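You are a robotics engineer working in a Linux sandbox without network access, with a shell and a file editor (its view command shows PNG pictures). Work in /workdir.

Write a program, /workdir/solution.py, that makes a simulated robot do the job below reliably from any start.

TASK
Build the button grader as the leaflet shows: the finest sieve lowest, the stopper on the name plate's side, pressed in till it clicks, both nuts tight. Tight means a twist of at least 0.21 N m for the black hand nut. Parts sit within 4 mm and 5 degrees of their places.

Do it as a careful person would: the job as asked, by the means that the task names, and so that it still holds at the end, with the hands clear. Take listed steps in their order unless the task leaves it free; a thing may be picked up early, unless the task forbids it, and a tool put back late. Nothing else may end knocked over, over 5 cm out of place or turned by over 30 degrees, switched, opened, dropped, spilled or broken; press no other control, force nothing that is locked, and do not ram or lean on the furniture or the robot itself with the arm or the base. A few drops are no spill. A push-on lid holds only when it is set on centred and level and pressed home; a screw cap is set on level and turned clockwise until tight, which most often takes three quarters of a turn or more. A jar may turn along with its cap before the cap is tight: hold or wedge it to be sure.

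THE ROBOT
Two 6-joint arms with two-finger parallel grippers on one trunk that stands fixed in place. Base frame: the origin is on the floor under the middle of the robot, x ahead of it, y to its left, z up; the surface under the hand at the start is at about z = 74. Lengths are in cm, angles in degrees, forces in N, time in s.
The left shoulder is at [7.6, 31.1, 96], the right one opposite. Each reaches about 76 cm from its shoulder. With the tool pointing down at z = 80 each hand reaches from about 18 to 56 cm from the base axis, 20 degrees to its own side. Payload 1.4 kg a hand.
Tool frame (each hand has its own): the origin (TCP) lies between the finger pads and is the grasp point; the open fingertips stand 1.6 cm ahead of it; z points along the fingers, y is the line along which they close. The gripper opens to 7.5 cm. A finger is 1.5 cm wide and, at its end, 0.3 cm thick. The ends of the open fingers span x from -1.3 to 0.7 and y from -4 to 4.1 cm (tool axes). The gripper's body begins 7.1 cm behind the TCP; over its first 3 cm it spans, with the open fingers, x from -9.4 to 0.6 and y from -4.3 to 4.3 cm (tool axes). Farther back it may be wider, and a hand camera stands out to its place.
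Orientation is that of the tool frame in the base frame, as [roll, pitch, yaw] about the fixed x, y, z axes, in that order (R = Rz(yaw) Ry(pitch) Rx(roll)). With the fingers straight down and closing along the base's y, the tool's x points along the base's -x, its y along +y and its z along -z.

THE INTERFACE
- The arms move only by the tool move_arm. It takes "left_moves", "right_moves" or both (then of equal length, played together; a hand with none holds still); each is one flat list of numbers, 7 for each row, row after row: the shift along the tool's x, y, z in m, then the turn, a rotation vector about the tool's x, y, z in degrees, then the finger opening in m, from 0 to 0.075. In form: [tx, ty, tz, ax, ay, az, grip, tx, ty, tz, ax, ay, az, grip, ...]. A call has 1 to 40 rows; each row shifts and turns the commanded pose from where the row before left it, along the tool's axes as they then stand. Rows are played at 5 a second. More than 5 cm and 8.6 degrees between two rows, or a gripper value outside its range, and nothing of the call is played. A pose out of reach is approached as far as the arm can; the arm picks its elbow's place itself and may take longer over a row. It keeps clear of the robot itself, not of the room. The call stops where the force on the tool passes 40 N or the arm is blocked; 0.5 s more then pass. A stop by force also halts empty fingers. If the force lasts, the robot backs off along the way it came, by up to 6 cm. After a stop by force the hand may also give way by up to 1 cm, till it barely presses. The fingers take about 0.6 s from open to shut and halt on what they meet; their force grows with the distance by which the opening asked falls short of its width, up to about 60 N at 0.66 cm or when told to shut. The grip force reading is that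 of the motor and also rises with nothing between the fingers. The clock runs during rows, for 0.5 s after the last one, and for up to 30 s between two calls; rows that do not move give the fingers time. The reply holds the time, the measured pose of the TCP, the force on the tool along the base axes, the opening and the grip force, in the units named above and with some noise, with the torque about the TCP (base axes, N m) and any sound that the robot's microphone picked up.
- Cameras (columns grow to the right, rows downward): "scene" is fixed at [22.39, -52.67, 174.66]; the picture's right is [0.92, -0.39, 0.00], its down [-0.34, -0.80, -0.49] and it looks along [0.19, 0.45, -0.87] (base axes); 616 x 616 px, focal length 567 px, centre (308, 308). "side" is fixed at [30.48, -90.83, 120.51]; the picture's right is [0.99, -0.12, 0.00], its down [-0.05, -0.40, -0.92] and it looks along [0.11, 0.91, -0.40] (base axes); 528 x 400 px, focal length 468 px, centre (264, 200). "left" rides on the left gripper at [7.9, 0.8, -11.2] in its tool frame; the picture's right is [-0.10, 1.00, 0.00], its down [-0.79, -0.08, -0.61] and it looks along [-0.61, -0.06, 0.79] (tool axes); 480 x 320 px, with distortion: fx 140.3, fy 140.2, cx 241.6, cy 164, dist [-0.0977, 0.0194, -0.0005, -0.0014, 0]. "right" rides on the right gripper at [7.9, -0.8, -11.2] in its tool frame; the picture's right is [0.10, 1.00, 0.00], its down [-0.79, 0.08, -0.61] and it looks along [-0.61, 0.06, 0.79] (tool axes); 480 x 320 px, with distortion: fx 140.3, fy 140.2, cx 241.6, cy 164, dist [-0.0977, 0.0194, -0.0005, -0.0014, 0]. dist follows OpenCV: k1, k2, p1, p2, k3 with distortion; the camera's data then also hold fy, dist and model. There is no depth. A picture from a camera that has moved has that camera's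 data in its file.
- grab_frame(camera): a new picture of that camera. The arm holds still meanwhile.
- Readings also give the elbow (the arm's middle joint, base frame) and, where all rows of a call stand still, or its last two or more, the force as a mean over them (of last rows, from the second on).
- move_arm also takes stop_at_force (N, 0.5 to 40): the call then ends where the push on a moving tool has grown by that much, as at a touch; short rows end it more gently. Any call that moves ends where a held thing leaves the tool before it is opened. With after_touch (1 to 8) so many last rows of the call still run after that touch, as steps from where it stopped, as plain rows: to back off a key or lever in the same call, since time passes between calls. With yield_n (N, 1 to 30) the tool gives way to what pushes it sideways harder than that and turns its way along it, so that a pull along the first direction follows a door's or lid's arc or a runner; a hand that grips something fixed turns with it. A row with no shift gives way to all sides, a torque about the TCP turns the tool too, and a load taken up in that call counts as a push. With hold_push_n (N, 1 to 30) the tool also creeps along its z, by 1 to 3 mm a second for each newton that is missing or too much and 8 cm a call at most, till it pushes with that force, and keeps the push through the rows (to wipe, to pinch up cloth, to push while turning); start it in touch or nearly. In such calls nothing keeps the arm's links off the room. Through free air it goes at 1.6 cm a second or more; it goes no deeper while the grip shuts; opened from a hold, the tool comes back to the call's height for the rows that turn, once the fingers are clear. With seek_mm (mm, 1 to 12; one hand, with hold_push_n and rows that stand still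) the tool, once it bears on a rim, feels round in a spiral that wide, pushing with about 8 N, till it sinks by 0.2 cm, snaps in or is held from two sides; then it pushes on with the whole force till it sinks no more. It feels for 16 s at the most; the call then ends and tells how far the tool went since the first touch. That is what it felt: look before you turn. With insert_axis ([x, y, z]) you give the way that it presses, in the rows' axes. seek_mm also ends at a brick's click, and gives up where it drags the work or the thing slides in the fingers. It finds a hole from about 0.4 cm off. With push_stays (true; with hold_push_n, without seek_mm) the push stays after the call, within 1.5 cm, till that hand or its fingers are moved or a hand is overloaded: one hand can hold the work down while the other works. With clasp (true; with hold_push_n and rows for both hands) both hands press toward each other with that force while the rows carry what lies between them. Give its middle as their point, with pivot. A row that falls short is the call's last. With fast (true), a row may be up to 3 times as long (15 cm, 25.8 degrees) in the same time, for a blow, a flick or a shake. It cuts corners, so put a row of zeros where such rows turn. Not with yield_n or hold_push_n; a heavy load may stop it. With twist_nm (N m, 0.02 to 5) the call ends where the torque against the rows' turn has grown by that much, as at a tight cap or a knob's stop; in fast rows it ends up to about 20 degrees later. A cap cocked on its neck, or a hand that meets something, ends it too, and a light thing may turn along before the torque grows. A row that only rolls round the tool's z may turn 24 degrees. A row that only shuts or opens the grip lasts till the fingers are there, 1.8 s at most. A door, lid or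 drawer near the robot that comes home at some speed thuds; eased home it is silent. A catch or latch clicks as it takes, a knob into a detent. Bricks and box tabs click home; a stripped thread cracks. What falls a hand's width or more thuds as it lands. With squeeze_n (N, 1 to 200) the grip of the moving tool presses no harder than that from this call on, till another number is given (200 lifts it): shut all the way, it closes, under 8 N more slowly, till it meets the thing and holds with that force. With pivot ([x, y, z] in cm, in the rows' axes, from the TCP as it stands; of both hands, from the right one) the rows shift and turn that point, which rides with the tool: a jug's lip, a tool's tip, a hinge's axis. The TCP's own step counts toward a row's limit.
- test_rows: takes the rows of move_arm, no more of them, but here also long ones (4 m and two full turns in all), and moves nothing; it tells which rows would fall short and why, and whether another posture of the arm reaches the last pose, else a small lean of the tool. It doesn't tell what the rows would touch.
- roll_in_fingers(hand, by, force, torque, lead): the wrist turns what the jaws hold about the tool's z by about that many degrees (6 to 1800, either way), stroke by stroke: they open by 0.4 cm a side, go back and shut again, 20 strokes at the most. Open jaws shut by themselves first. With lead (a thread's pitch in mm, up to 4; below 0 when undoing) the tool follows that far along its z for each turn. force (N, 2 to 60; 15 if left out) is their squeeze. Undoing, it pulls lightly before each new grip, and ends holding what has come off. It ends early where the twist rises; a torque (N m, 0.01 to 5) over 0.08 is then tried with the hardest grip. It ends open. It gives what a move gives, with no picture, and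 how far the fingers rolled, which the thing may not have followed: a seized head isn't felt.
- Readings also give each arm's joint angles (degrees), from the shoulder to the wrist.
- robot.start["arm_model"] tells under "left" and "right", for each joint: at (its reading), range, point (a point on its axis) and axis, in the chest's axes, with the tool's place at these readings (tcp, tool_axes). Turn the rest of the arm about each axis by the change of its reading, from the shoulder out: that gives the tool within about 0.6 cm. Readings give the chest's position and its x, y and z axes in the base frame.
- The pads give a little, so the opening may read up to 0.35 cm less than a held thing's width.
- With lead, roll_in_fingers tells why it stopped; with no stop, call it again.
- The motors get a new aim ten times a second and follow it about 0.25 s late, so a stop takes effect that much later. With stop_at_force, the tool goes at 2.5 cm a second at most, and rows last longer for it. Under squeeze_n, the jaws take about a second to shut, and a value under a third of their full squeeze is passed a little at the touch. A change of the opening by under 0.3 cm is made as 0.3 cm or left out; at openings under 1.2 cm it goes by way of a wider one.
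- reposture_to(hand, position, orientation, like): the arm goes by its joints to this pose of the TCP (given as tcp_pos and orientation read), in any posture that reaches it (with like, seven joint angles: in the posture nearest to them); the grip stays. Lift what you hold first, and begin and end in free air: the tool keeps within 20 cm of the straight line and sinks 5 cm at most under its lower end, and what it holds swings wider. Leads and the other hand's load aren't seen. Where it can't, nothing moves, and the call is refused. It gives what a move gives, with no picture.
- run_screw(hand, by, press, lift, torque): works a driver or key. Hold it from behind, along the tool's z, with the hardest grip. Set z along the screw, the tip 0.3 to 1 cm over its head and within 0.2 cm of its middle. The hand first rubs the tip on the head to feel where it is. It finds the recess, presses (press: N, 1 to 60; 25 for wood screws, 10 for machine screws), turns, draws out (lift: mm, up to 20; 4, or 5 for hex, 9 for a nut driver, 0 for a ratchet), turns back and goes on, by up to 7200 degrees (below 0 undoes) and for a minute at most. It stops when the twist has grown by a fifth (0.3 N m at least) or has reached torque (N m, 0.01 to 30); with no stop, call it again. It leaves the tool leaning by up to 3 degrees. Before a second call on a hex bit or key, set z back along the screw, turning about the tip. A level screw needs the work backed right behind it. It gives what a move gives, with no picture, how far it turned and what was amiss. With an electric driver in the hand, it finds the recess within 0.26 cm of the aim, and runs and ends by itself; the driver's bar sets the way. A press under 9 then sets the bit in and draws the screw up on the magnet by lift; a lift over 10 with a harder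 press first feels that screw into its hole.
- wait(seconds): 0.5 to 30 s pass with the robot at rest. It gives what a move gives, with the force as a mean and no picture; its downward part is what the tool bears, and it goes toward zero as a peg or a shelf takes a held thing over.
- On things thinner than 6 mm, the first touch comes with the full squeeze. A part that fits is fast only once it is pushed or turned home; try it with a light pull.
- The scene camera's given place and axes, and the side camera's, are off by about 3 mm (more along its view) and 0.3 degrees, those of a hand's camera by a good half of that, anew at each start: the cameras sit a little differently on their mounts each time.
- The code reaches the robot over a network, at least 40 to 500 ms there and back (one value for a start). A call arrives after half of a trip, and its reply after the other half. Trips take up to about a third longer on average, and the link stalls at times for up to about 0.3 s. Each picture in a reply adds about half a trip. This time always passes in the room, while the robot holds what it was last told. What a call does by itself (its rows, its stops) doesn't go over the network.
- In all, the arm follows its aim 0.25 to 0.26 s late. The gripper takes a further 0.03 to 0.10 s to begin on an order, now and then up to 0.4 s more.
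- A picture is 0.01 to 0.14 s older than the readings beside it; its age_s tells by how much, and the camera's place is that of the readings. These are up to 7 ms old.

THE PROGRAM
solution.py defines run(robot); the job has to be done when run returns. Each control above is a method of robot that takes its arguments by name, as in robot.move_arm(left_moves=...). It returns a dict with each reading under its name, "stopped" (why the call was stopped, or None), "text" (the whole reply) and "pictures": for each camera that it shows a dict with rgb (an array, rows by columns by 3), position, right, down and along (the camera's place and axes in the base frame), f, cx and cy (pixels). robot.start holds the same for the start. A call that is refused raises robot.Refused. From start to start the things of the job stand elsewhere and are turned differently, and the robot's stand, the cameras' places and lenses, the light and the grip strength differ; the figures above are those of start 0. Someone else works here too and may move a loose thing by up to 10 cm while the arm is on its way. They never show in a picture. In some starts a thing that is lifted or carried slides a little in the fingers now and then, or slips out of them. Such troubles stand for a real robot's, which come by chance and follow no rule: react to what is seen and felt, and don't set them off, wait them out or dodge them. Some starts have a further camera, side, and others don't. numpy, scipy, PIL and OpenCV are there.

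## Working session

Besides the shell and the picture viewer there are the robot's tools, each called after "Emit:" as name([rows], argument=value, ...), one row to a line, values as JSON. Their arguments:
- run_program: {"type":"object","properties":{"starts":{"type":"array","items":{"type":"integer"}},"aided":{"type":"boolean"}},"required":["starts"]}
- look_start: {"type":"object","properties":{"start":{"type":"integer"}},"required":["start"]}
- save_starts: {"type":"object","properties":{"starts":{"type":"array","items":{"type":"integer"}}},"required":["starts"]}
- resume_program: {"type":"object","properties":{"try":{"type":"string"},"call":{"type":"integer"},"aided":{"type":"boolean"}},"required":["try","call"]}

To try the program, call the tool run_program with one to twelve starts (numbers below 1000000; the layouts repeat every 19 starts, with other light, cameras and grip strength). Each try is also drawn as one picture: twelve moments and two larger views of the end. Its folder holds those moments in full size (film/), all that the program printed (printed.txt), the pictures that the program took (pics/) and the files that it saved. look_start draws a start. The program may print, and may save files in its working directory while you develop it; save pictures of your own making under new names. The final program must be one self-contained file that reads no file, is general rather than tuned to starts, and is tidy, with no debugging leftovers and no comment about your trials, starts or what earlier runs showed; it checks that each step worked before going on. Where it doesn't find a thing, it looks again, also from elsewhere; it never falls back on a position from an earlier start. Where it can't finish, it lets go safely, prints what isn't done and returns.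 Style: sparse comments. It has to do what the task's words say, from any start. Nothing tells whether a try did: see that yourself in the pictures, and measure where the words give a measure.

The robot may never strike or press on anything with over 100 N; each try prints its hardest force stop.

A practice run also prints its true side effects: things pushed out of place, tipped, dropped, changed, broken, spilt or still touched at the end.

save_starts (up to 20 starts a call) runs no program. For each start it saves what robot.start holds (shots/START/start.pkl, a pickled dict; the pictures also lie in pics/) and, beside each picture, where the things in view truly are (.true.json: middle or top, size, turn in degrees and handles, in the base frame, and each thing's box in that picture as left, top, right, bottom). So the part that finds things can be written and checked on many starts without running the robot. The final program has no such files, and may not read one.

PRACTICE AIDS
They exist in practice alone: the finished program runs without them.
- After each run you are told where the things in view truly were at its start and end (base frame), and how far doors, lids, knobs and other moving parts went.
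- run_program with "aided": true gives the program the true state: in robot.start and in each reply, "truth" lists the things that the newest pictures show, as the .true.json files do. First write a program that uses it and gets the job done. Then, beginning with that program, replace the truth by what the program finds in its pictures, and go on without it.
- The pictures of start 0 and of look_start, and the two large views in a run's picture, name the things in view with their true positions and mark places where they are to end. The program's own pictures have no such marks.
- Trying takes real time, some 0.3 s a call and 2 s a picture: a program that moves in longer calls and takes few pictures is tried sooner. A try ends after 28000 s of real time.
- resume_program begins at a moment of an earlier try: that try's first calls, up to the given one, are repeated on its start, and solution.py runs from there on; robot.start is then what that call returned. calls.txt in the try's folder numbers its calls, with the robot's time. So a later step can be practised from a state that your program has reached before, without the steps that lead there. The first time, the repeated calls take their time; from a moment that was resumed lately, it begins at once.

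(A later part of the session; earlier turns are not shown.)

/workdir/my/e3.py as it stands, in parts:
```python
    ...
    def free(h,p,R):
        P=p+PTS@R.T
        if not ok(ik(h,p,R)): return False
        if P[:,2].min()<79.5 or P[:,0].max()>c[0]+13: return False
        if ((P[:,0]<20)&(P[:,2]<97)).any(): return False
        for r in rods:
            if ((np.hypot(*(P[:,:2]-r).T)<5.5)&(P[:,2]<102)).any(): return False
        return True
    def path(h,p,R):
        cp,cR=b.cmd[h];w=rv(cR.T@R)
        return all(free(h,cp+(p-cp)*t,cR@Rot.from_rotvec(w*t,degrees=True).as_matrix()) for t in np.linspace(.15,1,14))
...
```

View /workdir/my/a.png

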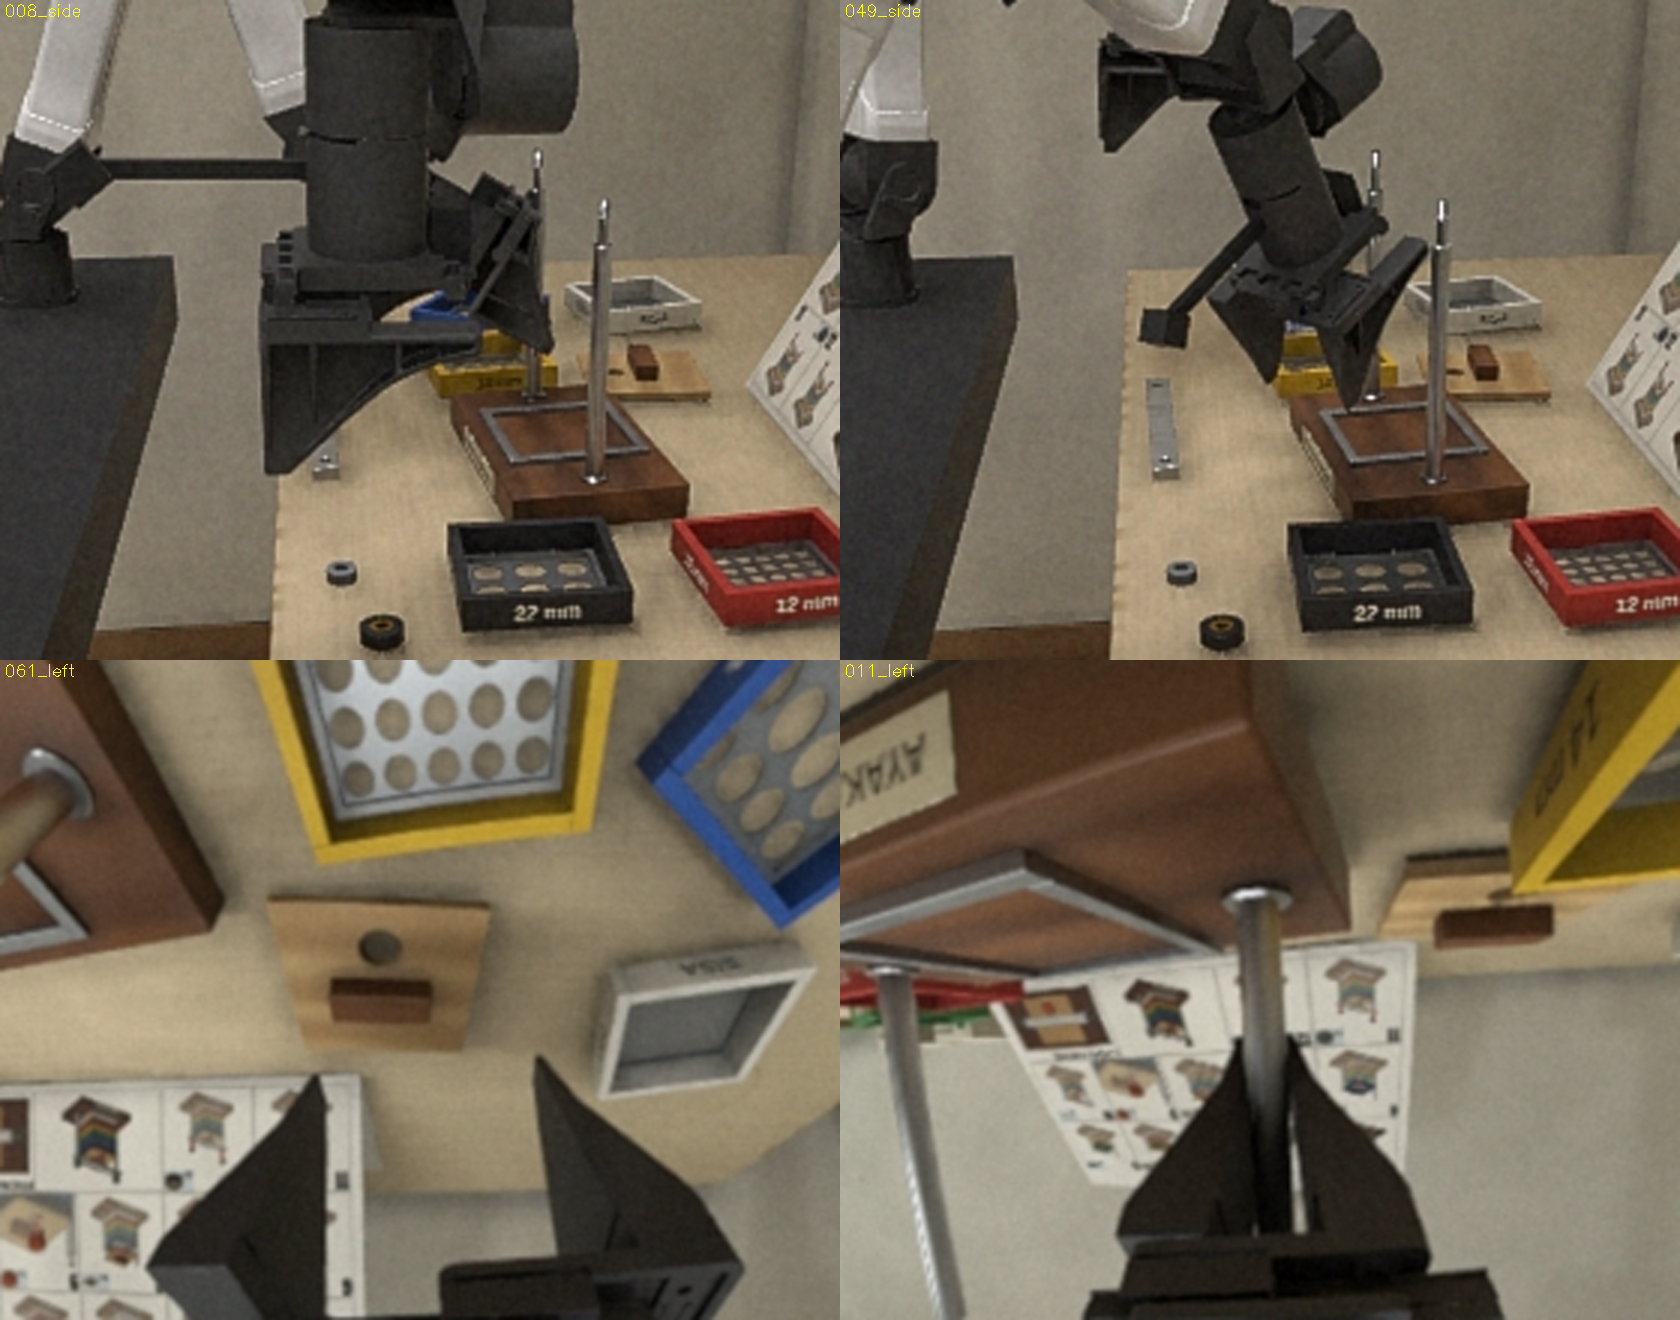

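```bash
mkdir -p /workdir/src; cd /workdir/src; cat > a_head.py <<'E'
"""Builds the button grader: pan, five sieves, lid, stopper, cross bar, buffers and nuts."""
import itertools

import cv2
import numpy as np
from scipy.spatial import ConvexHull
from scipy.spatial.transform import Rotation

TABLE = 74.0
UP = np.array([0.0, 0.0, 1.0])
HANDS = ("left", "right")


class Trouble(Exception):
    """A step did not work out."""


# ---------------------------------------------------------------- poses (cm, degrees)

def rot(vector):
    return cv2.Rodrigues(np.radians(np.asarray(vector, float)))[0]


def rotvec(R):
    return Rotation.from_matrix(R).as_rotvec(degrees=True)


def pose(p=(0, 0, 0), R=None):
    T = np.eye(4)
    T[:3, 3] = p
    if R is not None:
        T[:3, :3] = R
    return T


def flat(x, y, z, yaw=0.0):
    return pose((x, y, z), rot((0, 0, yaw)))


def inv(T):
    return pose(-T[:3, :3].T @ T[:3, 3], T[:3, :3].T)


def apply(T, P):
    return np.asarray(P, float) @ T[:3, :3].T + T[:3, 3]


def twist(x):
    return pose(x[:3], rot(x[3:]))


def untwist(T):
    return np.r_[T[:3, 3], rotvec(T[:3, :3])]


def shifted(T, d):
    return pose(T[:3, 3] + d, T[:3, :3])


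def yaw_of(T):
    return np.degrees(np.arctan2(T[1, 0], T[0, 0]))


def lean_of(T):
    return np.degrees(np.arccos(np.clip(T[2, 2], -1, 1)))


def wrap(angle, period=360.0):
    return (angle + period / 2) % period - period / 2


def norm(v):
    return np.linalg.norm(v, axis=-1)


def unit(v):
    return v / np.maximum(norm(v), 1e-9)[..., None]


def tool_pose(p, heading, tilt=0.0, side=0.0):
    """Fingers down, the camera behind them, their tips swung forward by tilt."""
    return pose(p, rot((0, 0, heading)) @ rot((0, -tilt, 0)) @ rot((side, 0, 0)) @ np.diag([-1.0, 1, -1]))
E
cat > ../my/vis0.py <<'E'
MATS=['table','white','red','yellow','green','blue','black','mesh','walnut','pine','handle','frame','rod','bar','hole','rubber','orange','brass','plate','robot','nut','panfloor']
MI={m:i for i,m in enumerate(MATS)}
COL=np.ones((len(MATS),3))
for m,c in dict(table=(175,160,130),white=(180,180,172),red=(150,35,35),yellow=(185,150,30),green=(40,115,60),blue=(35,70,140),black=(42,42,42),mesh=(110,112,112),walnut=(105,62,42),pine=(175,135,85),handle=(105,62,42),frame=(130,130,130),rod=(110,105,98),bar=(150,152,150),hole=(60,55,45),rubber=(105,108,110),orange=(195,72,35),brass=(160,120,45),plate=(140,135,105),robot=(40,40,38),nut=(42,42,42),panfloor=(120,120,118)).items(): COL[MI[m]]=c
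SHINY=np.array([m in('mesh','frame','rod','bar','hole') for m in MATS])

def box(x,y,z,mat,at=(0,0)):
    return np.array([[at[0]-x,at[1]-y],[at[0]+x,at[1]-y],[at[0]+x,at[1]+y],[at[0]-x,at[1]+y]],float),z,mat
def disc(r,z,mat,at=(0,0),n=24):
    a=np.arange(n)*2*np.pi/n
    return np.c_[np.cos(a),np.sin(a)]*r*(1+(np.pi/n)**2/3)+at,z,mat
def ring(o,i,z,mat):
    m,h=(o+i)/2,(o-i)/2
    return [box(o,h,z,mat,(0,s*m)) for s in(1,-1)]+[box(h,o,z,mat,(s*m,0)) for s in(1,-1)]

class Shape:
    def __init__(s,prisms,hulls=(),counts=None):
        s.solids=[];E=[];s.counts=[];V=[]
        for k,(poly,(z0,z1),mat) in enumerate(prisms):
            nxt=np.roll(poly,-1,0);t=unit(nxt-poly);n=np.c_[t[:,1],-t[:,0],0*t[:,0]]
            s.solids.append((np.vstack([n,UP,-UP]),np.r_[(n[:,:2]*poly).sum(1),z1,-z0],MI[mat]))
            V+=[np.c_[poly,np.full(len(poly),z)] for z in(z0,z1)]
            for j in range(len(poly)):
                E.append((np.r_[poly[j],z1],np.r_[nxt[j],z1],n[j],UP,k))
                if z1-z0>.05:
                    E.append((np.r_[poly[j],z0],np.r_[nxt[j],z0],n[j],-UP,k))
                    E.append((np.r_[poly[j],z0],np.r_[poly[j],z1],n[j],n[j-1],k))
        for pts in hulls:
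            e=np.unique(ConvexHull(pts).equations.round(4),axis=0);s.solids.append((e[:,:3],-e[:,3],MI['robot']));V.append(np.array(pts,float))
        rows=[]
        for i,(a,b,n1,n2,k) in enumerate(E):
            L=norm(b-a);m=counts[i] if counts else int(np.ceil(L/.4));s.counts.append(m)
            rows+=[np.r_[a+(b-a)*(j+.5)/m,(b-a)/L,n1,n2,L/m,k,i] for j in range(m)]
        r=np.array(rows).reshape(-1,15)
        s.P,s.T,s.N1,s.N2,s.step,s.solid,s.edge=r[:,:3],r[:,3:6],r[:,6:9],r[:,9:12],r[:,12],r[:,13].astype(int),r[:,14].astype(int)
        s.rank=(np.arange(len(r))*.618034)%1
        s.V=np.vstack(V);s.mid=(s.V.min(0)+s.V.max(0))/2;s.rad=norm(s.V-s.mid).max()

G=dict(so=5.7,si=4.85,sz0=.5,sz1=3.,sf=.5,bx=11.5,by=7.,bz=2.8,fo=5.5,fi=4.9,fz=3.2,rx=9.5,rr=.68,rz=21.4,tr=.4,tz=24.4,wr=1.1,wz=3.,px=4.5,pz0=.7,pz1=2.2,
 lo=5.7,lz0=.5,lz1=1.2,hx=3.,hy=.9,hz=3.1,oy=3.4,orr=1.1,cx=10.8,cy=1.1,cz=1.2,chx=9.5,chr=.55,ur=1.1,uz=1.,uh=.48,nr=1.5,nz=1.6,nb=.8,nh=.42,kr=1.5,kz0=.9,kz1=2.2,kp=1.1)
def prisms(kind,g):
    g=type('g',(),g)
    if kind in('white','red','yellow','green','blue','black'):
        return ring(g.so,g.si,(g.sz0,g.sz1),kind)+[box(g.si,g.si,(0,g.sf),'panfloor' if kind=='white' else 'mesh')]
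    if kind=='base':
        o=[box(g.bx,g.by,(0,g.bz),'walnut')]+ring(g.fo,g.fi,(g.bz,g.fz),'frame')+[box(g.px,.01,(g.pz0,g.pz1),'plate',(0,-g.by-.01))]
        for s in(1,-1): o+=[disc(g.rr,(g.bz,g.rz),'rod',(s*g.rx,0)),disc(g.tr,(g.rz,g.tz),'rod',(s*g.rx,0)),disc(g.wr,(g.bz,g.wz),'frame',(s*g.rx,0))]
        return o
    if kind=='lid': return [box(g.lo,g.lo,(g.lz0,g.lz1),'pine'),box(g.hx,g.hy,(g.lz1,g.hz),'handle'),disc(g.orr,(g.lz1,g.lz1+.01),'hole',(0,-g.oy))]
    if kind=='bar': return [box(g.cx,g.cy,(0,g.cz),'bar')]+[disc(g.chr,(g.cz,g.cz+.01),'hole',(s*g.chx,0)) for s in(1,-1)]
    if kind=='buffer': return [disc(g.ur,(0,g.uz),'rubber'),disc(g.uh,(g.uz,g.uz+.01),'hole')]
    if kind=='nut': return [disc(g.nr,(0,g.nz),'nut'),disc(g.nb,(g.nz,g.nz+.01),'brass'),disc(g.nh,(g.nz,g.nz+.02),'hole')]
    if kind=='stopper': return [disc(g.kr,(g.kz0,g.kz1),'orange'),disc(g.kp,(0,g.kz0),'orange')]
KINDS=['white','red','yellow','green','blue','black','base','lid','bar','buffer','nut','stopper']
SH={k:Shape(prisms(k,G)) for k in KINDS}
def gripper(w):
    H=[]
    for s in(1,-1):
        H.append([[x,s*(w/2+y),z] for x,y,z in[(.8,-.1,1.7),(-1.4,-.1,1.7),(.8,.4,1.7),(-1.4,.4,1.7),(.9,-.1,-7),(.9,2.4,-7),(.9,2.2,-5.2),(-9.4,-.1,-5.),(-9.4,1.5,-5),(-9.4,-.1,-7),(-9.4,2,-7)]])
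    H.append(list(itertools.product((.9,-9.4),(-4.6,4.6),(-6.2,-10))))
    H.append(list(itertools.product((-1.2,-7.6),(-3.2,3.2),(-10,-25))))
    return Shape([],H)

class Body:
    def __init__(s,T,shape=None,parent=None,kind=None): s.T=T;s.shape=shape;s.parent=parent;s.kind=kind
    @property
    def W(s): return s.T if s.parent is None else s.parent.W@s.T
    def chain(s): return [s]+(s.parent.chain() if s.parent else [])

class View(Body):
    def __init__(s,d,parent=None):
        R=np.c_[d['right'],d['down'],d['along']];u,_,vt=np.linalg.svd(R)
        W=pose(d['position'],u@vt)
        Body.__init__(s,W if parent is None else inv(parent.W)@W,None,parent)
        s.img=np.asarray(d['rgb'],np.float32)
        s.f=np.array([d['f'],d.get('fy',d['f'])]);s.c=np.array([d['cx'],d['cy']],float)-.5
        s.k=np.asarray(d.get('dist',np.zeros(5)),float)
    def lens(s,Q):
        x=Q[...,:2]/np.maximum(Q[...,2:],1e-3);r=(x*x).sum(-1,keepdims=True);k=s.k
        a,b=x[...,:1],x[...,1:]
        t=np.concatenate([2*k[2]*a*b+k[3]*(r+2*a*a),k[2]*(r+2*b*b)+2*k[3]*a*b],-1)
        return (x*(1+k[0]*r+k[1]*r*r+k[4]*r**3)+t)*s.f+s.c
    def project(s,P): return s.lens(apply(inv(s.W),P))
    def inside(s,uv,m=3):
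        h,w=s.img.shape[:2]
        return (uv[...,0]>m)&(uv[...,0]<w-1-m)&(uv[...,1]>m)&(uv[...,1]<h-1-m)

def cast(C,D,bodies):
    """depth, material, normal, body index of what each ray meets first"""
    t=np.where(D[:,2]<-1e-3,(TABLE-C[2])/np.minimum(D[:,2],-1e-3),1e4);mat=np.zeros(len(D),int);N=np.tile(UP,(len(D),1));who=np.full(len(D),-1)
    for bi,b in enumerate(bodies):
        W=b.W;c=(C-W[:3,3])@W[:3,:3];d=D@W[:3,:3];m=b.shape.mid-c
        I=np.flatnonzero((m@m-(d@m)**2<b.shape.rad**2))
        if not len(I): continue
        d=d[I]
        for n,o,k in b.shape.solids:
            a=d@n.T;a[np.abs(a)<1e-9]=1e-9;x=(o-n@c)/a
            en=np.where(a<0,x,-1e9);j=en.argmax(1);t0=en[np.arange(len(d)),j]
            hit=(t0<np.where(a>0,x,1e9).min(1))&(t0>0)&(t0<t[I])
            J=I[hit];t[J]=t0[hit];mat[J]=k;N[J]=n[j[hit]]@W[:3,:3].T;who[J]=bi
    return t,mat,N,who

LOGK=12.
CH=np.array([[1/3,1/3,1/3],[1.2,-1.2,0],[-.75,-.75,1.5]])
def shade(mat,N): return np.log(COL[mat]*(.58+.42*np.clip(N[:,2:],0,1))+LOGK)@CH.T

def samples(v,bodies,scene,gap=3.):
    """edge points of the bodies which this view should show"""
    Wv=v.W;C=Wv[:3,3];out=[]
    for bi,b in enumerate(bodies):
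        sh,W=b.shape,b.W;c=apply(inv(W),C)-sh.P
        f1,f2=(c*sh.N1).sum(1)>0,(c*sh.N2).sum(1)>0
        I=np.flatnonzero((f1!=f2)|(f1&f2&((sh.N1*sh.N2).sum(1)<.5)))
        M=inv(Wv)@W;Q=apply(M,sh.P[I]);uv=v.lens(Q);tan=(v.lens(Q+.01*sh.T[I]@M[:3,:3].T)-uv)/.01
        k=(Q[:,2]>1.5)&v.inside(uv)&(sh.rank[I]<norm(tan)*sh.step[I]/gap)
        I=I[k];out.append((np.full(len(I),bi),I,apply(W,sh.P[I]),sh.T[I]@W[:3,:3].T,uv[k],unit(tan[k])))
    who,idx,P,T,uv,tan=(np.concatenate(x) for x in zip(*out))
    n=np.c_[-tan[:,1],tan[:,0]]
    dist=norm(P-C);D=(P-C)/dist[:,None];side=unit(np.cross(D,T))
    rate=((v.project(P+.01*side)-uv)*n).sum(1)/.01;side/=rate[:,None]
    t,mat,N,_=cast(C,unit(np.vstack([P-C-.5*side,P-C+.5*side])),scene);m=len(P)
    near=np.minimum(t[:m],t[m:]);tol=.25+3/np.abs(rate)
    d=shade(mat[m:],N[m:])-shade(mat[:m],N[:m]);shiny=SHINY[mat[:m]]|SHINY[mat[m:]]
    k=(near>dist-tol)&(norm(d)>.12)&(mat[:m]!=MI['robot'])&(mat[m:]!=MI['robot'])
    return dict(who=who[k],idx=idx[k],P=P[k],uv=uv[k],n=n[k],d=d[k],shiny=shiny[k],m0=mat[:m][k],m1=mat[m:][k],N0=N[:m][k],N1=N[m:][k])

def pix(img,uv):
    uv=uv.astype(np.float32)
    return cv2.remap(img,uv[...,0],uv[...,1],cv2.INTER_CUBIC,borderMode=cv2.BORDER_REPLICATE)
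def peaks(v,S,reach,K=3):
    s=np.arange(-reach-2,reach+2.01,.5);n=S['n'][:,None];tan=n[...,::-1]*[1,-1];uv=S['uv'][:,None]+s[:,None]*n
    I=np.maximum(sum(pix(v.img,uv+a*tan) for a in(-.8,0,.8))/3,0)
    g=norm(I[:,4:-2]-I[:,2:-4]);L=np.log(I+LOGK)@CH.T;D=L[:,6:]-L[:,:-6];s=s[3:-3]
    d=S['d'][:,None];w=np.where(S['shiny'][:,None,None],[.3,1,1],1.)
    cos=(unit(D*w)*unit(d*w)).sum(-1);ratio=norm(D*w)/norm(d*w)
    q=np.clip((cos-.35)/.45,0,1)*np.clip((ratio-.12)/.33,0,1)*np.clip((g-3)/12,0,1)
    a,b,c=g[:,:-2],g[:,1:-1],g[:,2:]
    q=np.where((b>a)&(b>=c),q[:,1:-1],0);at=s[1:-1]+.25*(a-c)/np.minimum(a-2*b+c,-1e-6)
    j=np.argsort(-q*(1-.3*np.abs(s[1:-1])/reach),1)[:,:K]
    return np.take_along_axis(at,j,1),np.take_along_axis(q,j,1)

def fit(views,bodies,scene,free,reaches=(8,4,2.5)):
    """free: {body: sigma6}"""
    F=list(free);T0=[b.T.copy() for b in F];prec=np.concatenate([1/np.asarray(free[b],float)**2 for b in F])
    for reach in reaches:
        data=[]
        for v in views:
            S=samples(v,bodies,scene)
            if not len(S['P']): continue
            S['at'],S['q']=peaks(v,S,reach)
            S['local']=np.zeros_like(S['P'])
            for bi,b in enumerate(bodies): S['local'][S['who']==bi]=b.shape.P[S['idx'][S['who']==bi]]
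            data.append((v,S))
        for sig in np.geomspace(reach*.7,max(reach*.2,.5),5):
            H=np.diag(prec);g=prec*np.concatenate([untwist(inv(t)@b.T) for t,b in zip(T0,F)])
            for v,S in data:
                Ws=np.array([b.W for b in bodies])[S['who']];P=np.einsum('nij,nj->ni',Ws[:,:3,:3],S['local'])+Ws[:,:3,3]
                uv=v.project(P[:,None]+np.vstack([np.zeros(3),np.eye(3)*.01]));x=((uv-S['uv'][:,None])*S['n'][:,None]).sum(-1)
                dP=(x[:,1:]-x[:,:1])/.01;e=x[:,:1]-S['at']
                p=S['q']*np.exp(-.5*(e/sig)**2);w=p/(p.sum(1,keepdims=True)+.25)*S['q']
                S['w']=w.sum(1);S['e']=(w*e).sum(1)/np.maximum(S['w'],1e-9);S['dP']=dP;S['hit']=(S['q']*np.exp(-.5*(e/.8)**2)).max(1)
                J=np.zeros((len(P),6*len(F)))
                for k,b in enumerate(F):
                    m=np.array([b in o.chain() for o in bodies],float)[S['who']]-(b in v.chain());W=b.W
                    if m.any(): J[:,6*k:6*k+6]=m[:,None]*np.c_[dP@W[:3,:3],np.radians(np.cross(P-W[:3,3],dP))@W[:3,:3]]
                S['J']=J;wt=S['w']/(sig*1.6)**2
                H+=J.T@(J*wt[:,None]);g+=J.T@(wt*S['e'])
            dx=-np.linalg.solve(H,g)
            for k,b in enumerate(F): b.T=b.T@twist(dx[6*k:6*k+6])
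    return data,H

def draw(v,S,k=3,crop=None):
    im=cv2.resize(v.img[:,:,::-1].astype(np.uint8),None,fx=k,fy=k,interpolation=cv2.INTER_CUBIC)
    for i,u in enumerate(S['uv']):
        h=S['hit'][i] if 'hit' in S else 1
        cv2.circle(im,tuple(int(round(((x+.5)*k-.5)*16)) for x in u),12,(0,255,0) if h>.5 else (0,255,255) if h>.15 else (0,0,255),-1,cv2.LINE_AA,4)
    return im
NAME={'grader base':'base','white catch pan':'white','wooden lid':'lid','cross bar':'bar','rubber buffer':'buffer','orange stopper':'stopper','black hand nut':'nut'}
def things(truth):
    o={}
    for t in truth:
        k=NAME.get(t['name'],t['name'].split()[0])
        if k in SH: o[(k,tuple(t['centre']))]=Body(flat(*t['centre'][:2],TABLE,t['yaw']),SH[k],None,k)
    return list(o.values())
def tcp(r,h): return pose(r[h+'_tcp_pos'],Rotation.from_euler('xyz',r[h+'_orientation'],degrees=True).as_matrix())
E
cd ..; cat > my/t1.py <<'E'
exec(open('/workdir/src/a_head.py').read());exec(open('/workdir/my/vis0.py').read())
import pickle,json,glob,time
np.set_printoptions(precision=2,suppress=True,linewidth=170)
def truth(i): return [t for f in glob.glob(f'/workdir/shots/{i%19}/pics/*.true.json') for t in json.load(open(f))['things']]
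if __name__=='__main__':
    s=pickle.load(open('shots/1/start.pkl','rb'));B=things(truth(1));v=View(s['pictures']['scene'])
    t=time.time();d,H=fit([v],B,B,{v:[.4]*3+[.3]*3},(5,3));print(time.time()-t)
    a=draw(v,samples(v,B,B),4)[140*4:520*4,200*4:540*4]
    cv2.imwrite('my/a.png',draw(v,d[0][1],4)[140*4:520*4,200*4:540*4])
E
python3 my/t1.py
```

```text
0.23863673210144043
```

View /workdir/my/a.png

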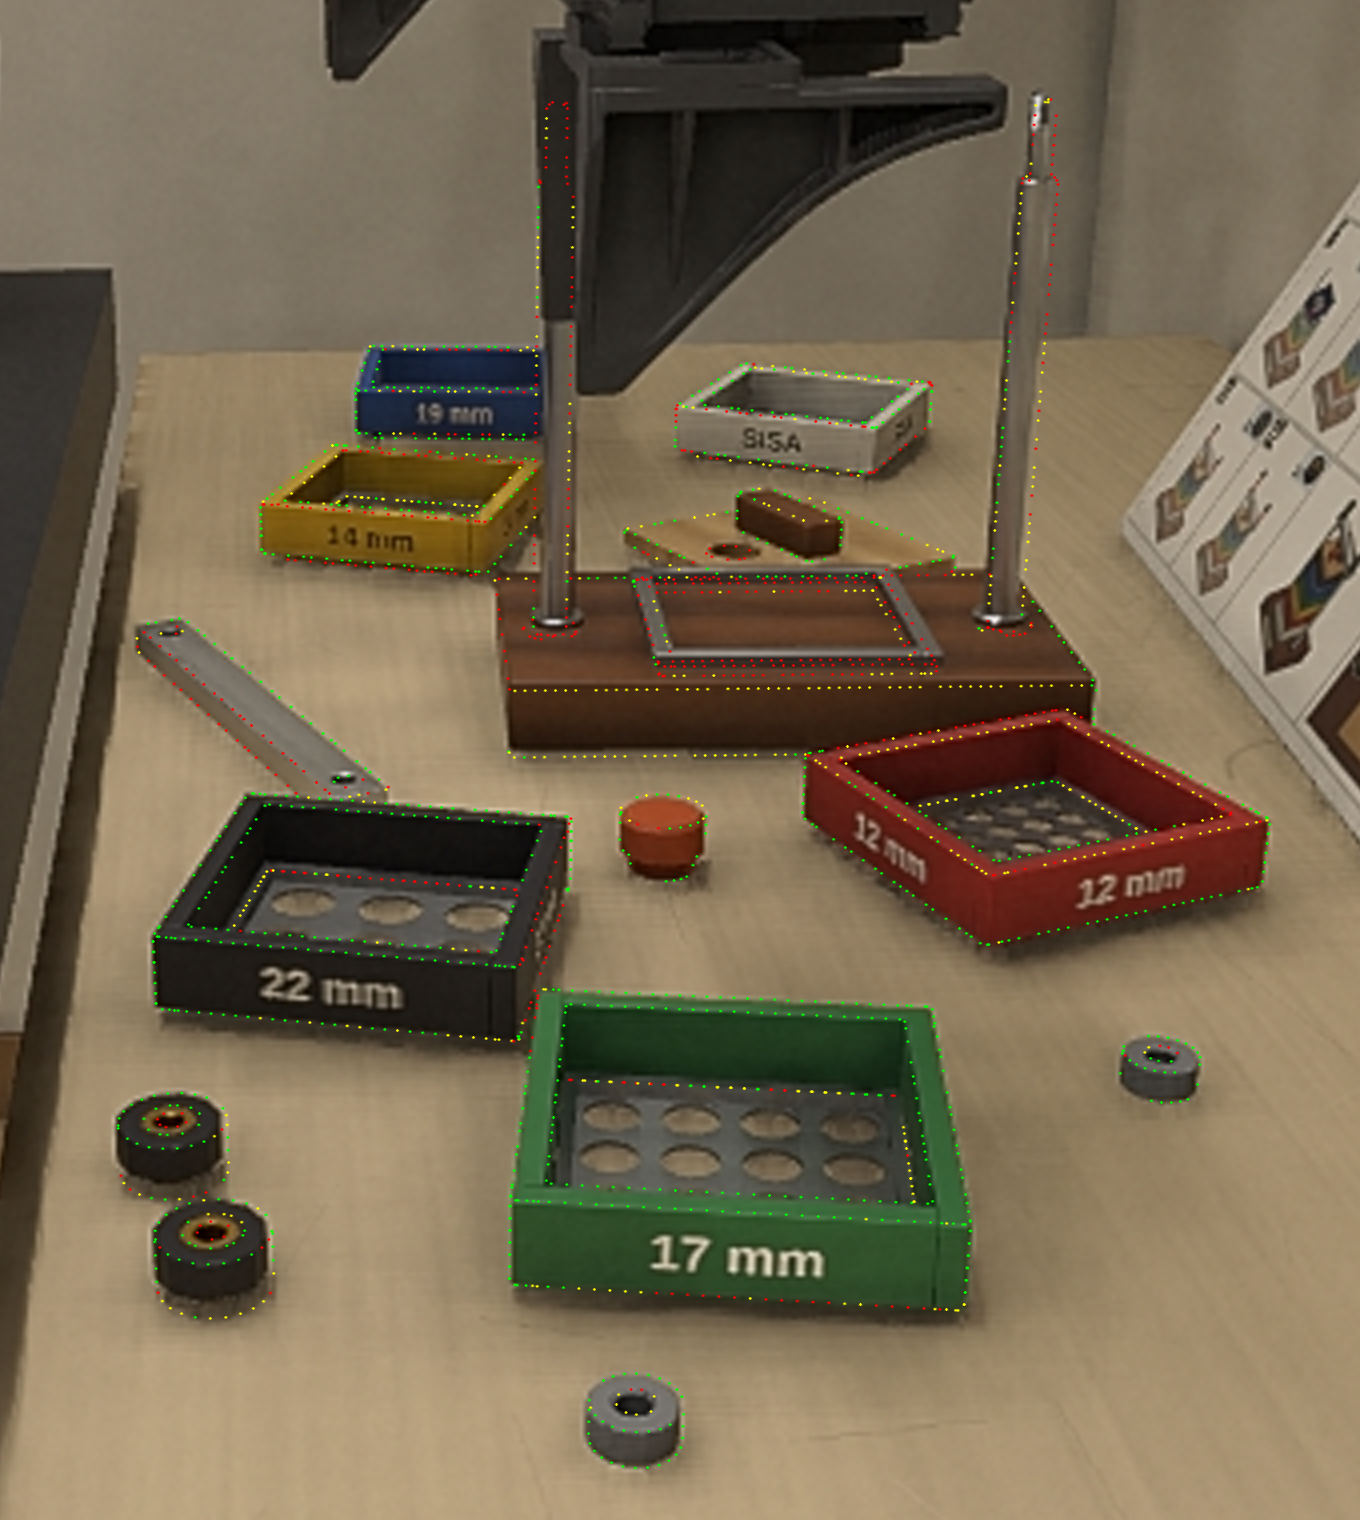

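```bash
cd /workdir; sed -i "s/if kind=='nut': return \[disc(g.nr,(0,g.nz),'nut'),/if kind=='nut': return [disc(g.nr,(g.nz0,g.nz),'nut'),disc(g.nbo,(0,g.nz0),'brass'),/; s/nr=1.5,/nr=1.5,nz0=.4,nbo=.8,/; s/bz=2.8,fo=5.5,fi=4.9,fz=3.2,rx=9.5/bz=3.,fo=5.6,fi=5.,fz=3.5,rx=9.4/; s/wz=3.,/wz=3.2,/" my/vis0.py
cat > my/t2.py <<'E'
exec(open('/workdir/my/t1.py').read().split("if __name__")[0])
def load(run,i):
    B=things(truth(i));V=[]
    for e in pickle.load(open(f'runs/{run}/log.pkl','rb')):
        if e[0]=='shot' and e[1] in HANDS:
            h=e[1];hand=Body(tcp(e[3],h),gripper(e[3][h+'_gripper_width']));v=View(e[2]['pictures'][h],hand)
            v.read=hand.T.copy();v.q=np.array(e[3][h+'_joint angles']);v.h=h;v.tag=e[4];v.force=e[3][h+'_contact_force'];V.append(v)
    return B,V
def coarse(v,B):
    hand=v.parent;best=None;T=hand.T.copy()
    for r in[(0,0,0)]+[s*4*np.eye(3)[k] for k in range(3) for s in(1,-1)]:
        hand.T=T@twist(np.r_[0,0,0,r])
        d,H=fit([v],B,B+[hand],{hand:[.6]*3+[4]*3},(14,7,4))
        if not d: continue
        sc=d[0][1]['hit'].mean()
        if best is None or sc>best[0]: best=(sc,hand.T.copy())
        if sc>.5: break
    hand.T=best[1] if best else T
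    return best[0] if best else 0
if __name__=='__main__':
    import sys
    out={}
    for i in(0,3,6,10):
        B,V=load(f'005_start{i}',i)
        last={h:np.eye(4) for h in HANDS}
        for v in V:
            sc=coarse(v,B);e=untwist(inv(v.read)@v.parent.T)
            if i==0 and len(out.get(i,[]))%3==0: print(i,v.h,v.tag,round(sc,2),e)
            out.setdefault(i,[]).append((v.parent.T,sc))
        print(i,np.sort([s for _,s in out[i]])[::6])
    pickle.dump(out,open('my/cams.pkl','wb'))
E
time python3 my/t2.py
```

```text
0 left  0.6 [ 0.85 -0.25  0.3   2.39  1.38 -5.44]
0 left  0.55 [ 0.05  0.3   0.84 -2.07  0.98 -3.54]
0 left  0.49 [ 1.21 -0.67 -0.03  2.51  1.83 -4.5 ]
0 left rep 0.47 [ 1.22 -0.66  0.04  2.57  1.78 -4.49]
0 left  0.51 [ 1.   -0.11  0.19  1.61  2.5  -4.39]
0 left  0.58 [-0.2  -0.92  0.46  2.51  1.85 -5.16]
0 left rep 0.53 [-0.91  1.05  0.56 -3.66  0.71 -4.29]
0 left rep 0.53 [-0.69  0.86  0.51 -3.62  0.67 -4.05]
0 left  0.47 [ 0.55 -0.07  1.   -0.91  2.93 -4.45]
0 left  0.71 [ 0.66 -0.4   0.59 -1.68  2.76 -3.6 ]
0 left rep 0.5 [ 1.5   0.61  0.17 -1.03  3.67 -5.06]
0 left  0.52 [-0.08  0.29  0.26 -2.27  1.87 -4.18]
0 right  0.73 [-0.02  0.2  -0.24 -0.12  2.32 -1.37]
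0 right  0.57 [ 0.27  0.1   0.18 -1.38  0.74  0.18]
0 right rep 0 [0. 0. 0. 0. 0. 0.]
0 right  0.57 [ 0.08  0.19 -0.4   0.52  2.26 -1.59]
0 right  0.8 [-0.05  0.37  0.2  -0.38  2.93 -1.97]
0 right  0 [0. 0. 0. 0. 0. 0.]
0 right rep 0 [0. 0. 0. 0. 0. 0.]
0 right  0.7 [-0.03  0.2  -0.35 -0.35  3.84 -1.66]
0 right  0.65 [ 0.19 -0.01 -0.42  2.07  1.12 -2.03]
0 right rep 0.54 [-0.26 -0.32  0.21  0.29  1.72 -0.67]
0 right rep 0.54 [-0.18 -0.33  0.24  0.25  1.49 -0.66]
0 [0.   0.   0.47 0.5  0.52 0.53 0.54 0.57 0.61 0.65 0.71 0.79]
3 [0.34 0.48 0.51 0.53 0.54 0.58 0.61 0.64 0.65 0.67 0.69 0.77]
6 [0.43 0.47 0.52 0.54 0.55 0.56 0.59 0.62 0.64 0.65 0.69 0.79]
10 [0.39 0.42 0.44 0.46 0.52 0.53 0.54 0.56 0.57 0.6  0.63 0.69]
real	1m44.302s
user	1m40.502s
sys	0m4.208s
```

```bash
cd /workdir; cat > my/t3.py <<'E'
exec(open('/workdir/my/t2.py').read().split("if __name__")[0])
import scipy.sparse as sp, scipy.sparse.linalg as spl, os
cams=pickle.load(open('my/cams.pkl','rb'))
if os.path.exists('my/G.pkl'): G.update(pickle.load(open('my/G.pkl','rb')))
sets=[]
for i in(0,3,6,10):
    B,V=load(f'005_start{i}',i)
    for v,(T,sc) in zip(V,cams[i]): v.parent.T=T;v.sc=sc
    sets.append((i,B,[v for v in V if v.sc>.3 and v.tag!='rep']))
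for i in(1,2,8,9,17,18):
    s=pickle.load(open(f'shots/{i}/start.pkl','rb'));V=[]
    for c in('scene',):
        hand=Body(pose(s['pictures'][c]['position']));V.append(View(s['pictures'][c],hand))
    sets.append((i,things(truth(i)),V))
FIX={'bx','by','so','lo','cx','cy','tz','sz1','nz','uz','kz1','cz','hz'} if 0 else set()
names=[k for k in G if k not in FIX]
for it in range(4):
    for k in KINDS: SH[k]=Shape(prisms(k,G))
    dS={}
    for k in KINDS:
        D=[]
        for n in names:
            g=dict(G);g[n]+=.002;p=prisms(k,g)
            same=all(np.array_equal(a[0],b[0]) and a[1]==b[1] for a,b in zip(p,prisms(k,G)))
            D.append(0*SH[k].P if same else (Shape(p,counts=SH[k].counts).P-SH[k].P)/.002)
        dS[k]=np.stack(D,-1)
    HG=np.eye(len(names))/.5**2;gG=np.zeros(len(names));cols={};rms=[]
    for i,B,V in sets:
        for b in B:
            b.shape=SH[b.kind]
            if it==0:b.T0=b.T.copy()
        nb=6*len(B);n=len(names)+nb;H=np.zeros((n,n));g=np.zeros(n)
        for v in V:
            hand=v.parent;scene=B+([hand] if hand.shape else [])
            free={hand:[1,1,1,3,3,3]};free.update({b:[1e-4]*6 for b in B})
            fit([v],B,scene,{hand:free[hand]},(3,))
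            d,_=fit([v],B,scene,free,(2.5,))
            if not d: continue
            S=d[0][1];JG=np.zeros((len(S['e']),len(names)))
            for bi,b in enumerate(B):
                m=S['who']==bi;JG[m]=np.einsum('ni,nik->nk',S['dP'][m]@b.W[:3,:3],dS[b.kind][S['idx'][m]])
            J=np.c_[JG,S['J'][:,6:]];Jc=S['J'][:,:6];w=S['w']/.6**2;e=S['e'];rms.append((np.sqrt((w*e*e).sum()/w.sum()),S['hit'].mean()))
            A=np.linalg.inv(Jc.T@(Jc*w[:,None])+np.eye(6)*.2);X=J.T@(Jc*w[:,None])
            H+=J.T@(J*w[:,None])-X@A@X.T;g+=J.T@(w*e)-X@A@(Jc.T@(w*e))
            for side,sg in(('0',-1),('1',1)):
                c=pix(v.img,(S['uv']+sg*1.6*S['n'])[None])[0];tb=np.median(v.img[::4,::4].reshape(-1,3),0)
                if it==3:
                    mm=(S['hit']>.5)
                    tc=np.median(pix(v.img,(S['uv']+sg*6*S['n'])[None])[0][S['m'+side]==0],0) if (S['m'+side]==0).sum()>10 else None
                    if tc is not None:
                        for m_,N_,c_ in zip(S['m'+side][mm],S['N'+side][mm],c[mm]): cols.setdefault((MATS[m_],N_[2]>.5),[]).append(c_/tc*[175,160,130])
        pr=np.tile(1/np.array([.04,.04,1e-3,1e-3,1e-3,.35])**2,len(B));k=len(names)
        H[k:,k:]+=np.diag(pr);g[k:]+=pr*np.concatenate([untwist(inv(b.T0)@b.T) for b in B])
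        A=np.linalg.inv(H[k:,k:]);HG+=H[:k,:k]-H[:k,k:]@A@H[k:,:k];gG+=g[:k]-H[:k,k:]@A@g[k:]
        dx=-A@g[k:]
        for j,b in enumerate(B): b.T=b.T@twist(dx[6*j:6*j+6])
    dx=-np.linalg.solve(HG,gG)
    for n,x in zip(names,dx): G[n]+=1.4*x
    print(it,np.mean(rms,0),' '.join(f'{n}={G[n]:.2f}' for n in names),flush=True)
pickle.dump(G,open('my/G.pkl','wb'))
pickle.dump({i:[b.T for b in B] for i,B,V in sets},open('my/B.pkl','wb'))
for k in sorted(cols): print(k,len(cols[k]),np.median(cols[k],0).round(),np.percentile(np.mean(cols[k],1),[10,90]).round())
E
time python3 my/t3.py
```

```text
Traceback (most recent call last):
  File "/workdir/my/t3.py", line 1, in <module>
    exec(open('/workdir/my/t2.py').read().split("if __name__")[0])
    ~~~~^^^^^^^^^^^^^^^^^^^^^^^^^^^^^^^^^^^^^^^^^^^^^^^^^^^^^^^^^^
  File "<string>", line 1
    exec(open('/workdir/my/t1.py').read().split("
                                                ^
SyntaxError: unterminated string literal (detected at line 1)

real	0m0.104s
user	0m0.093s
sys	0m0.008s
```

```bash
cd /workdir; sed -i 's/split("if __name__")/split("\\nif __name__")/' my/t2.py my/t3.py; time python3 my/t3.py
```

```text
0 [0.45 0.59] so=5.67 si=4.91 sz0=0.40 sz1=2.74 sf=0.52 bx=11.44 by=6.95 bz=2.87 fo=5.64 fi=4.93 fz=3.52 rx=9.27 rr=0.67 rz=21.23 tr=0.37 tz=24.29 wr=1.04 wz=3.16 px=4.60 pz0=0.44 pz1=2.44 lo=5.69 lz0=0.18 lz1=1.06 hx=2.93 hy=1.00 hz=2.80 oy=3.33 orr=1.00 cx=10.78 cy=1.09 cz=0.95 chx=9.18 chr=0.41 ur=1.10 uz=0.77 uh=0.46 nr=1.43 nz0=0.37 nbo=0.80 nz=1.36 nb=0.74 nh=0.30 kr=1.46 kz0=0.56 kz1=1.80 kp=1.20
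1 [0.31 0.67] so=5.69 si=4.90 sz0=0.43 sz1=2.73 sf=0.58 bx=11.44 by=6.95 bz=2.88 fo=5.66 fi=4.92 fz=3.55 rx=9.21 rr=0.67 rz=21.19 tr=0.37 tz=24.28 wr=1.04 wz=3.26 px=4.93 pz0=0.47 pz1=2.46 lo=5.69 lz0=0.11 lz1=1.05 hx=2.93 hy=1.04 hz=2.76 oy=3.33 orr=0.97 cx=10.78 cy=1.10 cz=0.95 chx=9.20 chr=0.46 ur=1.11 uz=0.77 uh=0.46 nr=1.45 nz0=0.35 nbo=0.87 nz=1.35 nb=0.75 nh=0.08 kr=1.48 kz0=0.59 kz1=1.79 kp=1.20
2 [0.29 0.68] so=5.68 si=4.90 sz0=0.39 sz1=2.73 sf=0.57 bx=11.44 by=6.95 bz=2.88 fo=5.67 fi=4.92 fz=3.54 rx=9.21 rr=0.68 rz=21.20 tr=0.37 tz=24.28 wr=1.04 wz=3.30 px=5.21 pz0=0.46 pz1=2.46 lo=5.69 lz0=0.05 lz1=1.05 hx=2.92 hy=1.04 hz=2.76 oy=3.33 orr=0.96 cx=10.79 cy=1.10 cz=0.94 chx=9.20 chr=0.45 ur=1.11 uz=0.76 uh=0.46 nr=1.45 nz0=0.36 nbo=0.88 nz=1.35 nb=0.75 nh=0.00 kr=1.48 kz0=0.58 kz1=1.78 kp=1.20
3 [0.28 0.69] so=5.68 si=4.90 sz0=0.37 sz1=2.73 sf=0.57 bx=11.44 by=6.95 bz=2.87 fo=5.67 fi=4.92 fz=3.54 rx=9.21 rr=0.68 rz=21.21 tr=0.37 tz=24.33 wr=1.04 wz=3.35 px=5.52 pz0=0.46 pz1=2.46 lo=5.69 lz0=0.03 lz1=1.05 hx=2.92 hy=1.04 hz=2.76 oy=3.34 orr=0.95 cx=10.79 cy=1.10 cz=0.94 chx=9.20 chr=0.45 ur=1.11 uz=0.76 uh=0.46 nr=1.45 nz0=0.35 nbo=0.90 nz=1.35 nb=0.75 nh=0.00 kr=1.48 kz0=0.58 kz1=1.78 kp=1.20
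('bar', np.False_) 819 [147. 140. 123.] [ 99. 188.]
('bar', np.True_) 3844 [183. 181. 172.] [135. 257.]
('black', np.False_) 9999 [31. 29. 25.] [15. 50.]
('black', np.True_) 8778 [65. 63. 60.] [47. 84.]
('blue', np.False_) 7358 [32. 43. 67.] [30. 71.]
('blue', np.True_) 5931 [ 60.  82. 128.] [ 65. 110.]
('brass', np.False_) 9 [48. 36. 20.] [21. 55.]
('brass', np.True_) 831 [138. 111.  52.] [ 57. 178.]
('frame', np.False_) 4359 [88. 78. 69.] [ 47. 130.]
('frame', np.True_) 5564 [128. 122. 113.] [ 88. 159.]
('green', np.False_) 8923 [42. 67. 38.] [29. 74.]
('green', np.True_) 6774 [ 84. 132.  85.] [ 76. 132.]
('handle', np.False_) 1681 [68. 42. 21.] [32. 61.]
('handle', np.True_) 1309 [117.  79.  51.] [68. 97.]
('hole', np.False_) 1 [65. 62. 56.] [61. 61.]
('hole', np.True_) 878 [67. 63. 54.] [32. 93.]
('mesh', np.False_) 154 [110.  94.  77.] [ 45. 143.]
('mesh', np.True_) 18817 [92. 88. 81.] [ 61. 152.]
('nut', np.False_) 1584 [43. 38. 29.] [26. 59.]
('nut', np.True_) 2829 [68. 62. 52.] [45. 90.]
('orange', np.False_) 1041 [107.  48.  23.] [43. 84.]
('orange', np.True_) 957 [196.  99.  60.] [ 94. 137.]
('panfloor', np.False_) 43 [140. 125. 100.] [ 83. 145.]
('panfloor', np.True_) 1544 [103. 102.  96.] [ 74. 126.]
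('pine', np.False_) 3432 [116.  94.  62.] [ 65. 116.]
('pine', np.True_) 5101 [176. 145. 101.] [115. 163.]
('plate', np.False_) 2090 [150. 136. 107.] [107. 152.]
('plate', np.True_) 41 [146. 130. 106.] [106. 142.]
('red', np.False_) 7096 [98. 36. 28.] [35. 78.]
('red', np.True_) 5162 [167.  67.  58.] [ 68. 116.]
('rod', np.False_) 2790 [108.  98.  84.] [ 67. 123.]
('rod', np.True_) 172 [120. 116. 109.] [ 81. 189.]
('rubber', np.False_) 1270 [80. 76. 66.] [ 43. 122.]
('rubber', np.True_) 1604 [137. 137. 135.] [110. 161.]
('table', np.True_) 52994 [168. 153. 125.] [105. 182.]
('walnut', np.False_) 7667 [74. 50. 31.] [34. 76.]
('walnut', np.True_) 14195 [100.  72.  52.] [61. 93.]
('white', np.False_) 4636 [121. 115. 101.] [ 73. 152.]
('white', np.True_) 6145 [193. 186. 169.] [148. 225.]
('yellow', np.False_) 8000 [102.  79.  25.] [ 43. 103.]
('yellow', np.True_) 6288 [200. 165.  63.] [116. 167.]
real	1m29.018s
user	2m39.412s
sys	0m2.727s
```

```bash
cd /workdir; python3 - <<'E'
import pickle,re
G=pickle.load(open('my/G.pkl','rb'))
for k in 'sz0 sz1 sf bz fz rz tz wz pz0 pz1 lz1 hz cz uz nz0 nz kz0 kz1'.split(): G[k]+=.26
G.update(sz1=3.,cz=1.2,uz=1.,nz=1.6,lz0=.6,nh=.42,bz0=.2)
pickle.dump(G,open('my/G.pkl','wb'))
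s=open('my/vis0.py').read()
s=s.replace("box(g.bx,g.by,(0,g.bz),'walnut')","box(g.bx,g.by,(g.bz0,g.bz),'walnut')").replace("G=dict(","G=dict(bz0=.2,")
s=s.replace("(.58+.42*","(.56+.44*").replace("black=(42,42,42)","black=(56,56,55)").replace("nut=(42,42,42)","nut=(58,56,52)").replace("mesh=(110,112,112)","mesh=(100,100,98)").replace("pine=(175,135,85)","pine=(180,143,95)").replace("handle=(105,62,42)","handle=(115,74,46)").replace("walnut=(105,62,42)","walnut=(105,70,48)").replace("plate=(140,135,105)","plate=(255,240,190)").replace("white=(180,180,172)","white=(200,194,180)").replace("bar=(150,152,150)","bar=(185,184,178)").replace("rubber=(105,108,110)","rubber=(135,136,136)").replace("rod=(110,105,98)","rod=(175,165,148)").replace("orange=(195,72,35)","orange=(200,92,52)").replace("red=(150,35,35)","red=(168,55,48)").replace("green=(40,115,60)","green=(70,130,76)").replace("blue=(35,70,140)","blue=(50,77,130)").replace("yellow=(185,150,30)","yellow=(200,160,48)").replace("panfloor=(120,120,118)","panfloor=(105,105,100)")
open('my/vis0.py','w').write(s)
s=open('my/t3.py').read()
s=s.replace("FIX={'bx','by','so','lo','cx','cy','tz','sz1','nz','uz','kz1','cz','hz'} if 0 else set()","FIX={'sz1','nz','uz','cz','lz0','nh'}").replace("for k in sorted(cols)","for k in []").replace("print(it,","if it>1: print(it,")
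open('my/t3.py','w').write(s)
E
python3 my/t3.py
cat > my/t4.py <<'E'
exec(open('/workdir/my/t2.py').read().split("\nif __name__")[0])
G.update(pickle.load(open('my/G.pkl','rb')))
for k in KINDS: SH[k]=Shape(prisms(k,G))
cams=pickle.load(open('my/cams.pkl','rb'));BB=pickle.load(open('my/B.pkl','rb'));out={};near={}
for i in(0,3,6,10):
    B,V=load(f'005_start{i}',i)
    for b,T in zip(B,BB[i]): b.T=T
    for v,(T,sc) in zip(V,cams[i]):
        if sc<.3: continue
        hand=v.parent;hand.T=T
        d,H=fit([v],B,B+[hand],{hand:[2,2,2,5,5,5]},(8,4,2.5,2))
        S=d[0][1];out.setdefault(i,[]).append(dict(h=v.h,q=v.q,read=v.read,true=hand.T,H=H,hit=S['hit'].mean(),n=len(S['hit']),tag=v.tag,force=v.force))
        for bi,b in enumerate(B):
            m=S['who']==bi;n=m.sum()
            if n>near.get(b.kind,(0,))[0]:
                c=S['uv'][m];lo=np.maximum(c.min(0)-8,0).astype(int);hi=(c.max(0)+8).astype(int);k=int(max(2,min(10,480/(hi-lo).max())))
                near[b.kind]=(n,draw(v,S,k)[lo[1]*k:hi[1]*k,lo[0]*k:hi[0]*k])
pickle.dump(out,open('my/err.pkl','wb'))
c=np.zeros((1000,1500,3),np.uint8)
for n,k in enumerate(['base','lid','bar','buffer','nut','stopper']):
    im=near[k][1][:500,:500];c[n//3*500:n//3*500+im.shape[0],n%3*500:n%3*500+im.shape[1]]=im
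cv2.imwrite('my/a.png',c)
E
python3 my/t4.py
```

```text
2 [0.27 0.72] bz0=0.35 so=5.68 si=4.89 sz0=0.60 sf=0.85 bx=11.46 by=6.96 bz=3.17 fo=5.68 fi=4.91 fz=3.83 rx=9.21 rr=0.68 rz=21.49 tr=0.37 tz=24.65 wr=1.03 wz=3.66 px=5.55 pz0=0.76 pz1=2.77 lo=5.70 lz1=1.37 hx=2.92 hy=1.04 hz=3.07 oy=3.34 orr=0.95 cx=10.78 cy=1.09 chx=9.20 chr=0.45 ur=1.08 uh=0.45 nr=1.45 nz0=0.60 nbo=0.50 nb=0.75 kr=1.48 kz0=0.80 kz1=2.04 kp=0.98
3 [0.27 0.72] bz0=0.35 so=5.68 si=4.89 sz0=0.60 sf=0.85 bx=11.46 by=6.96 bz=3.17 fo=5.68 fi=4.91 fz=3.82 rx=9.21 rr=0.68 rz=21.50 tr=0.37 tz=24.65 wr=1.03 wz=3.67 px=5.55 pz0=0.76 pz1=2.77 lo=5.70 lz1=1.37 hx=2.93 hy=1.04 hz=3.07 oy=3.33 orr=0.95 cx=10.78 cy=1.09 chx=9.20 chr=0.45 ur=1.08 uh=0.45 nr=1.45 nz0=0.60 nbo=0.37 nb=0.75 kr=1.48 kz0=0.79 kz1=2.04 kp=0.97
```

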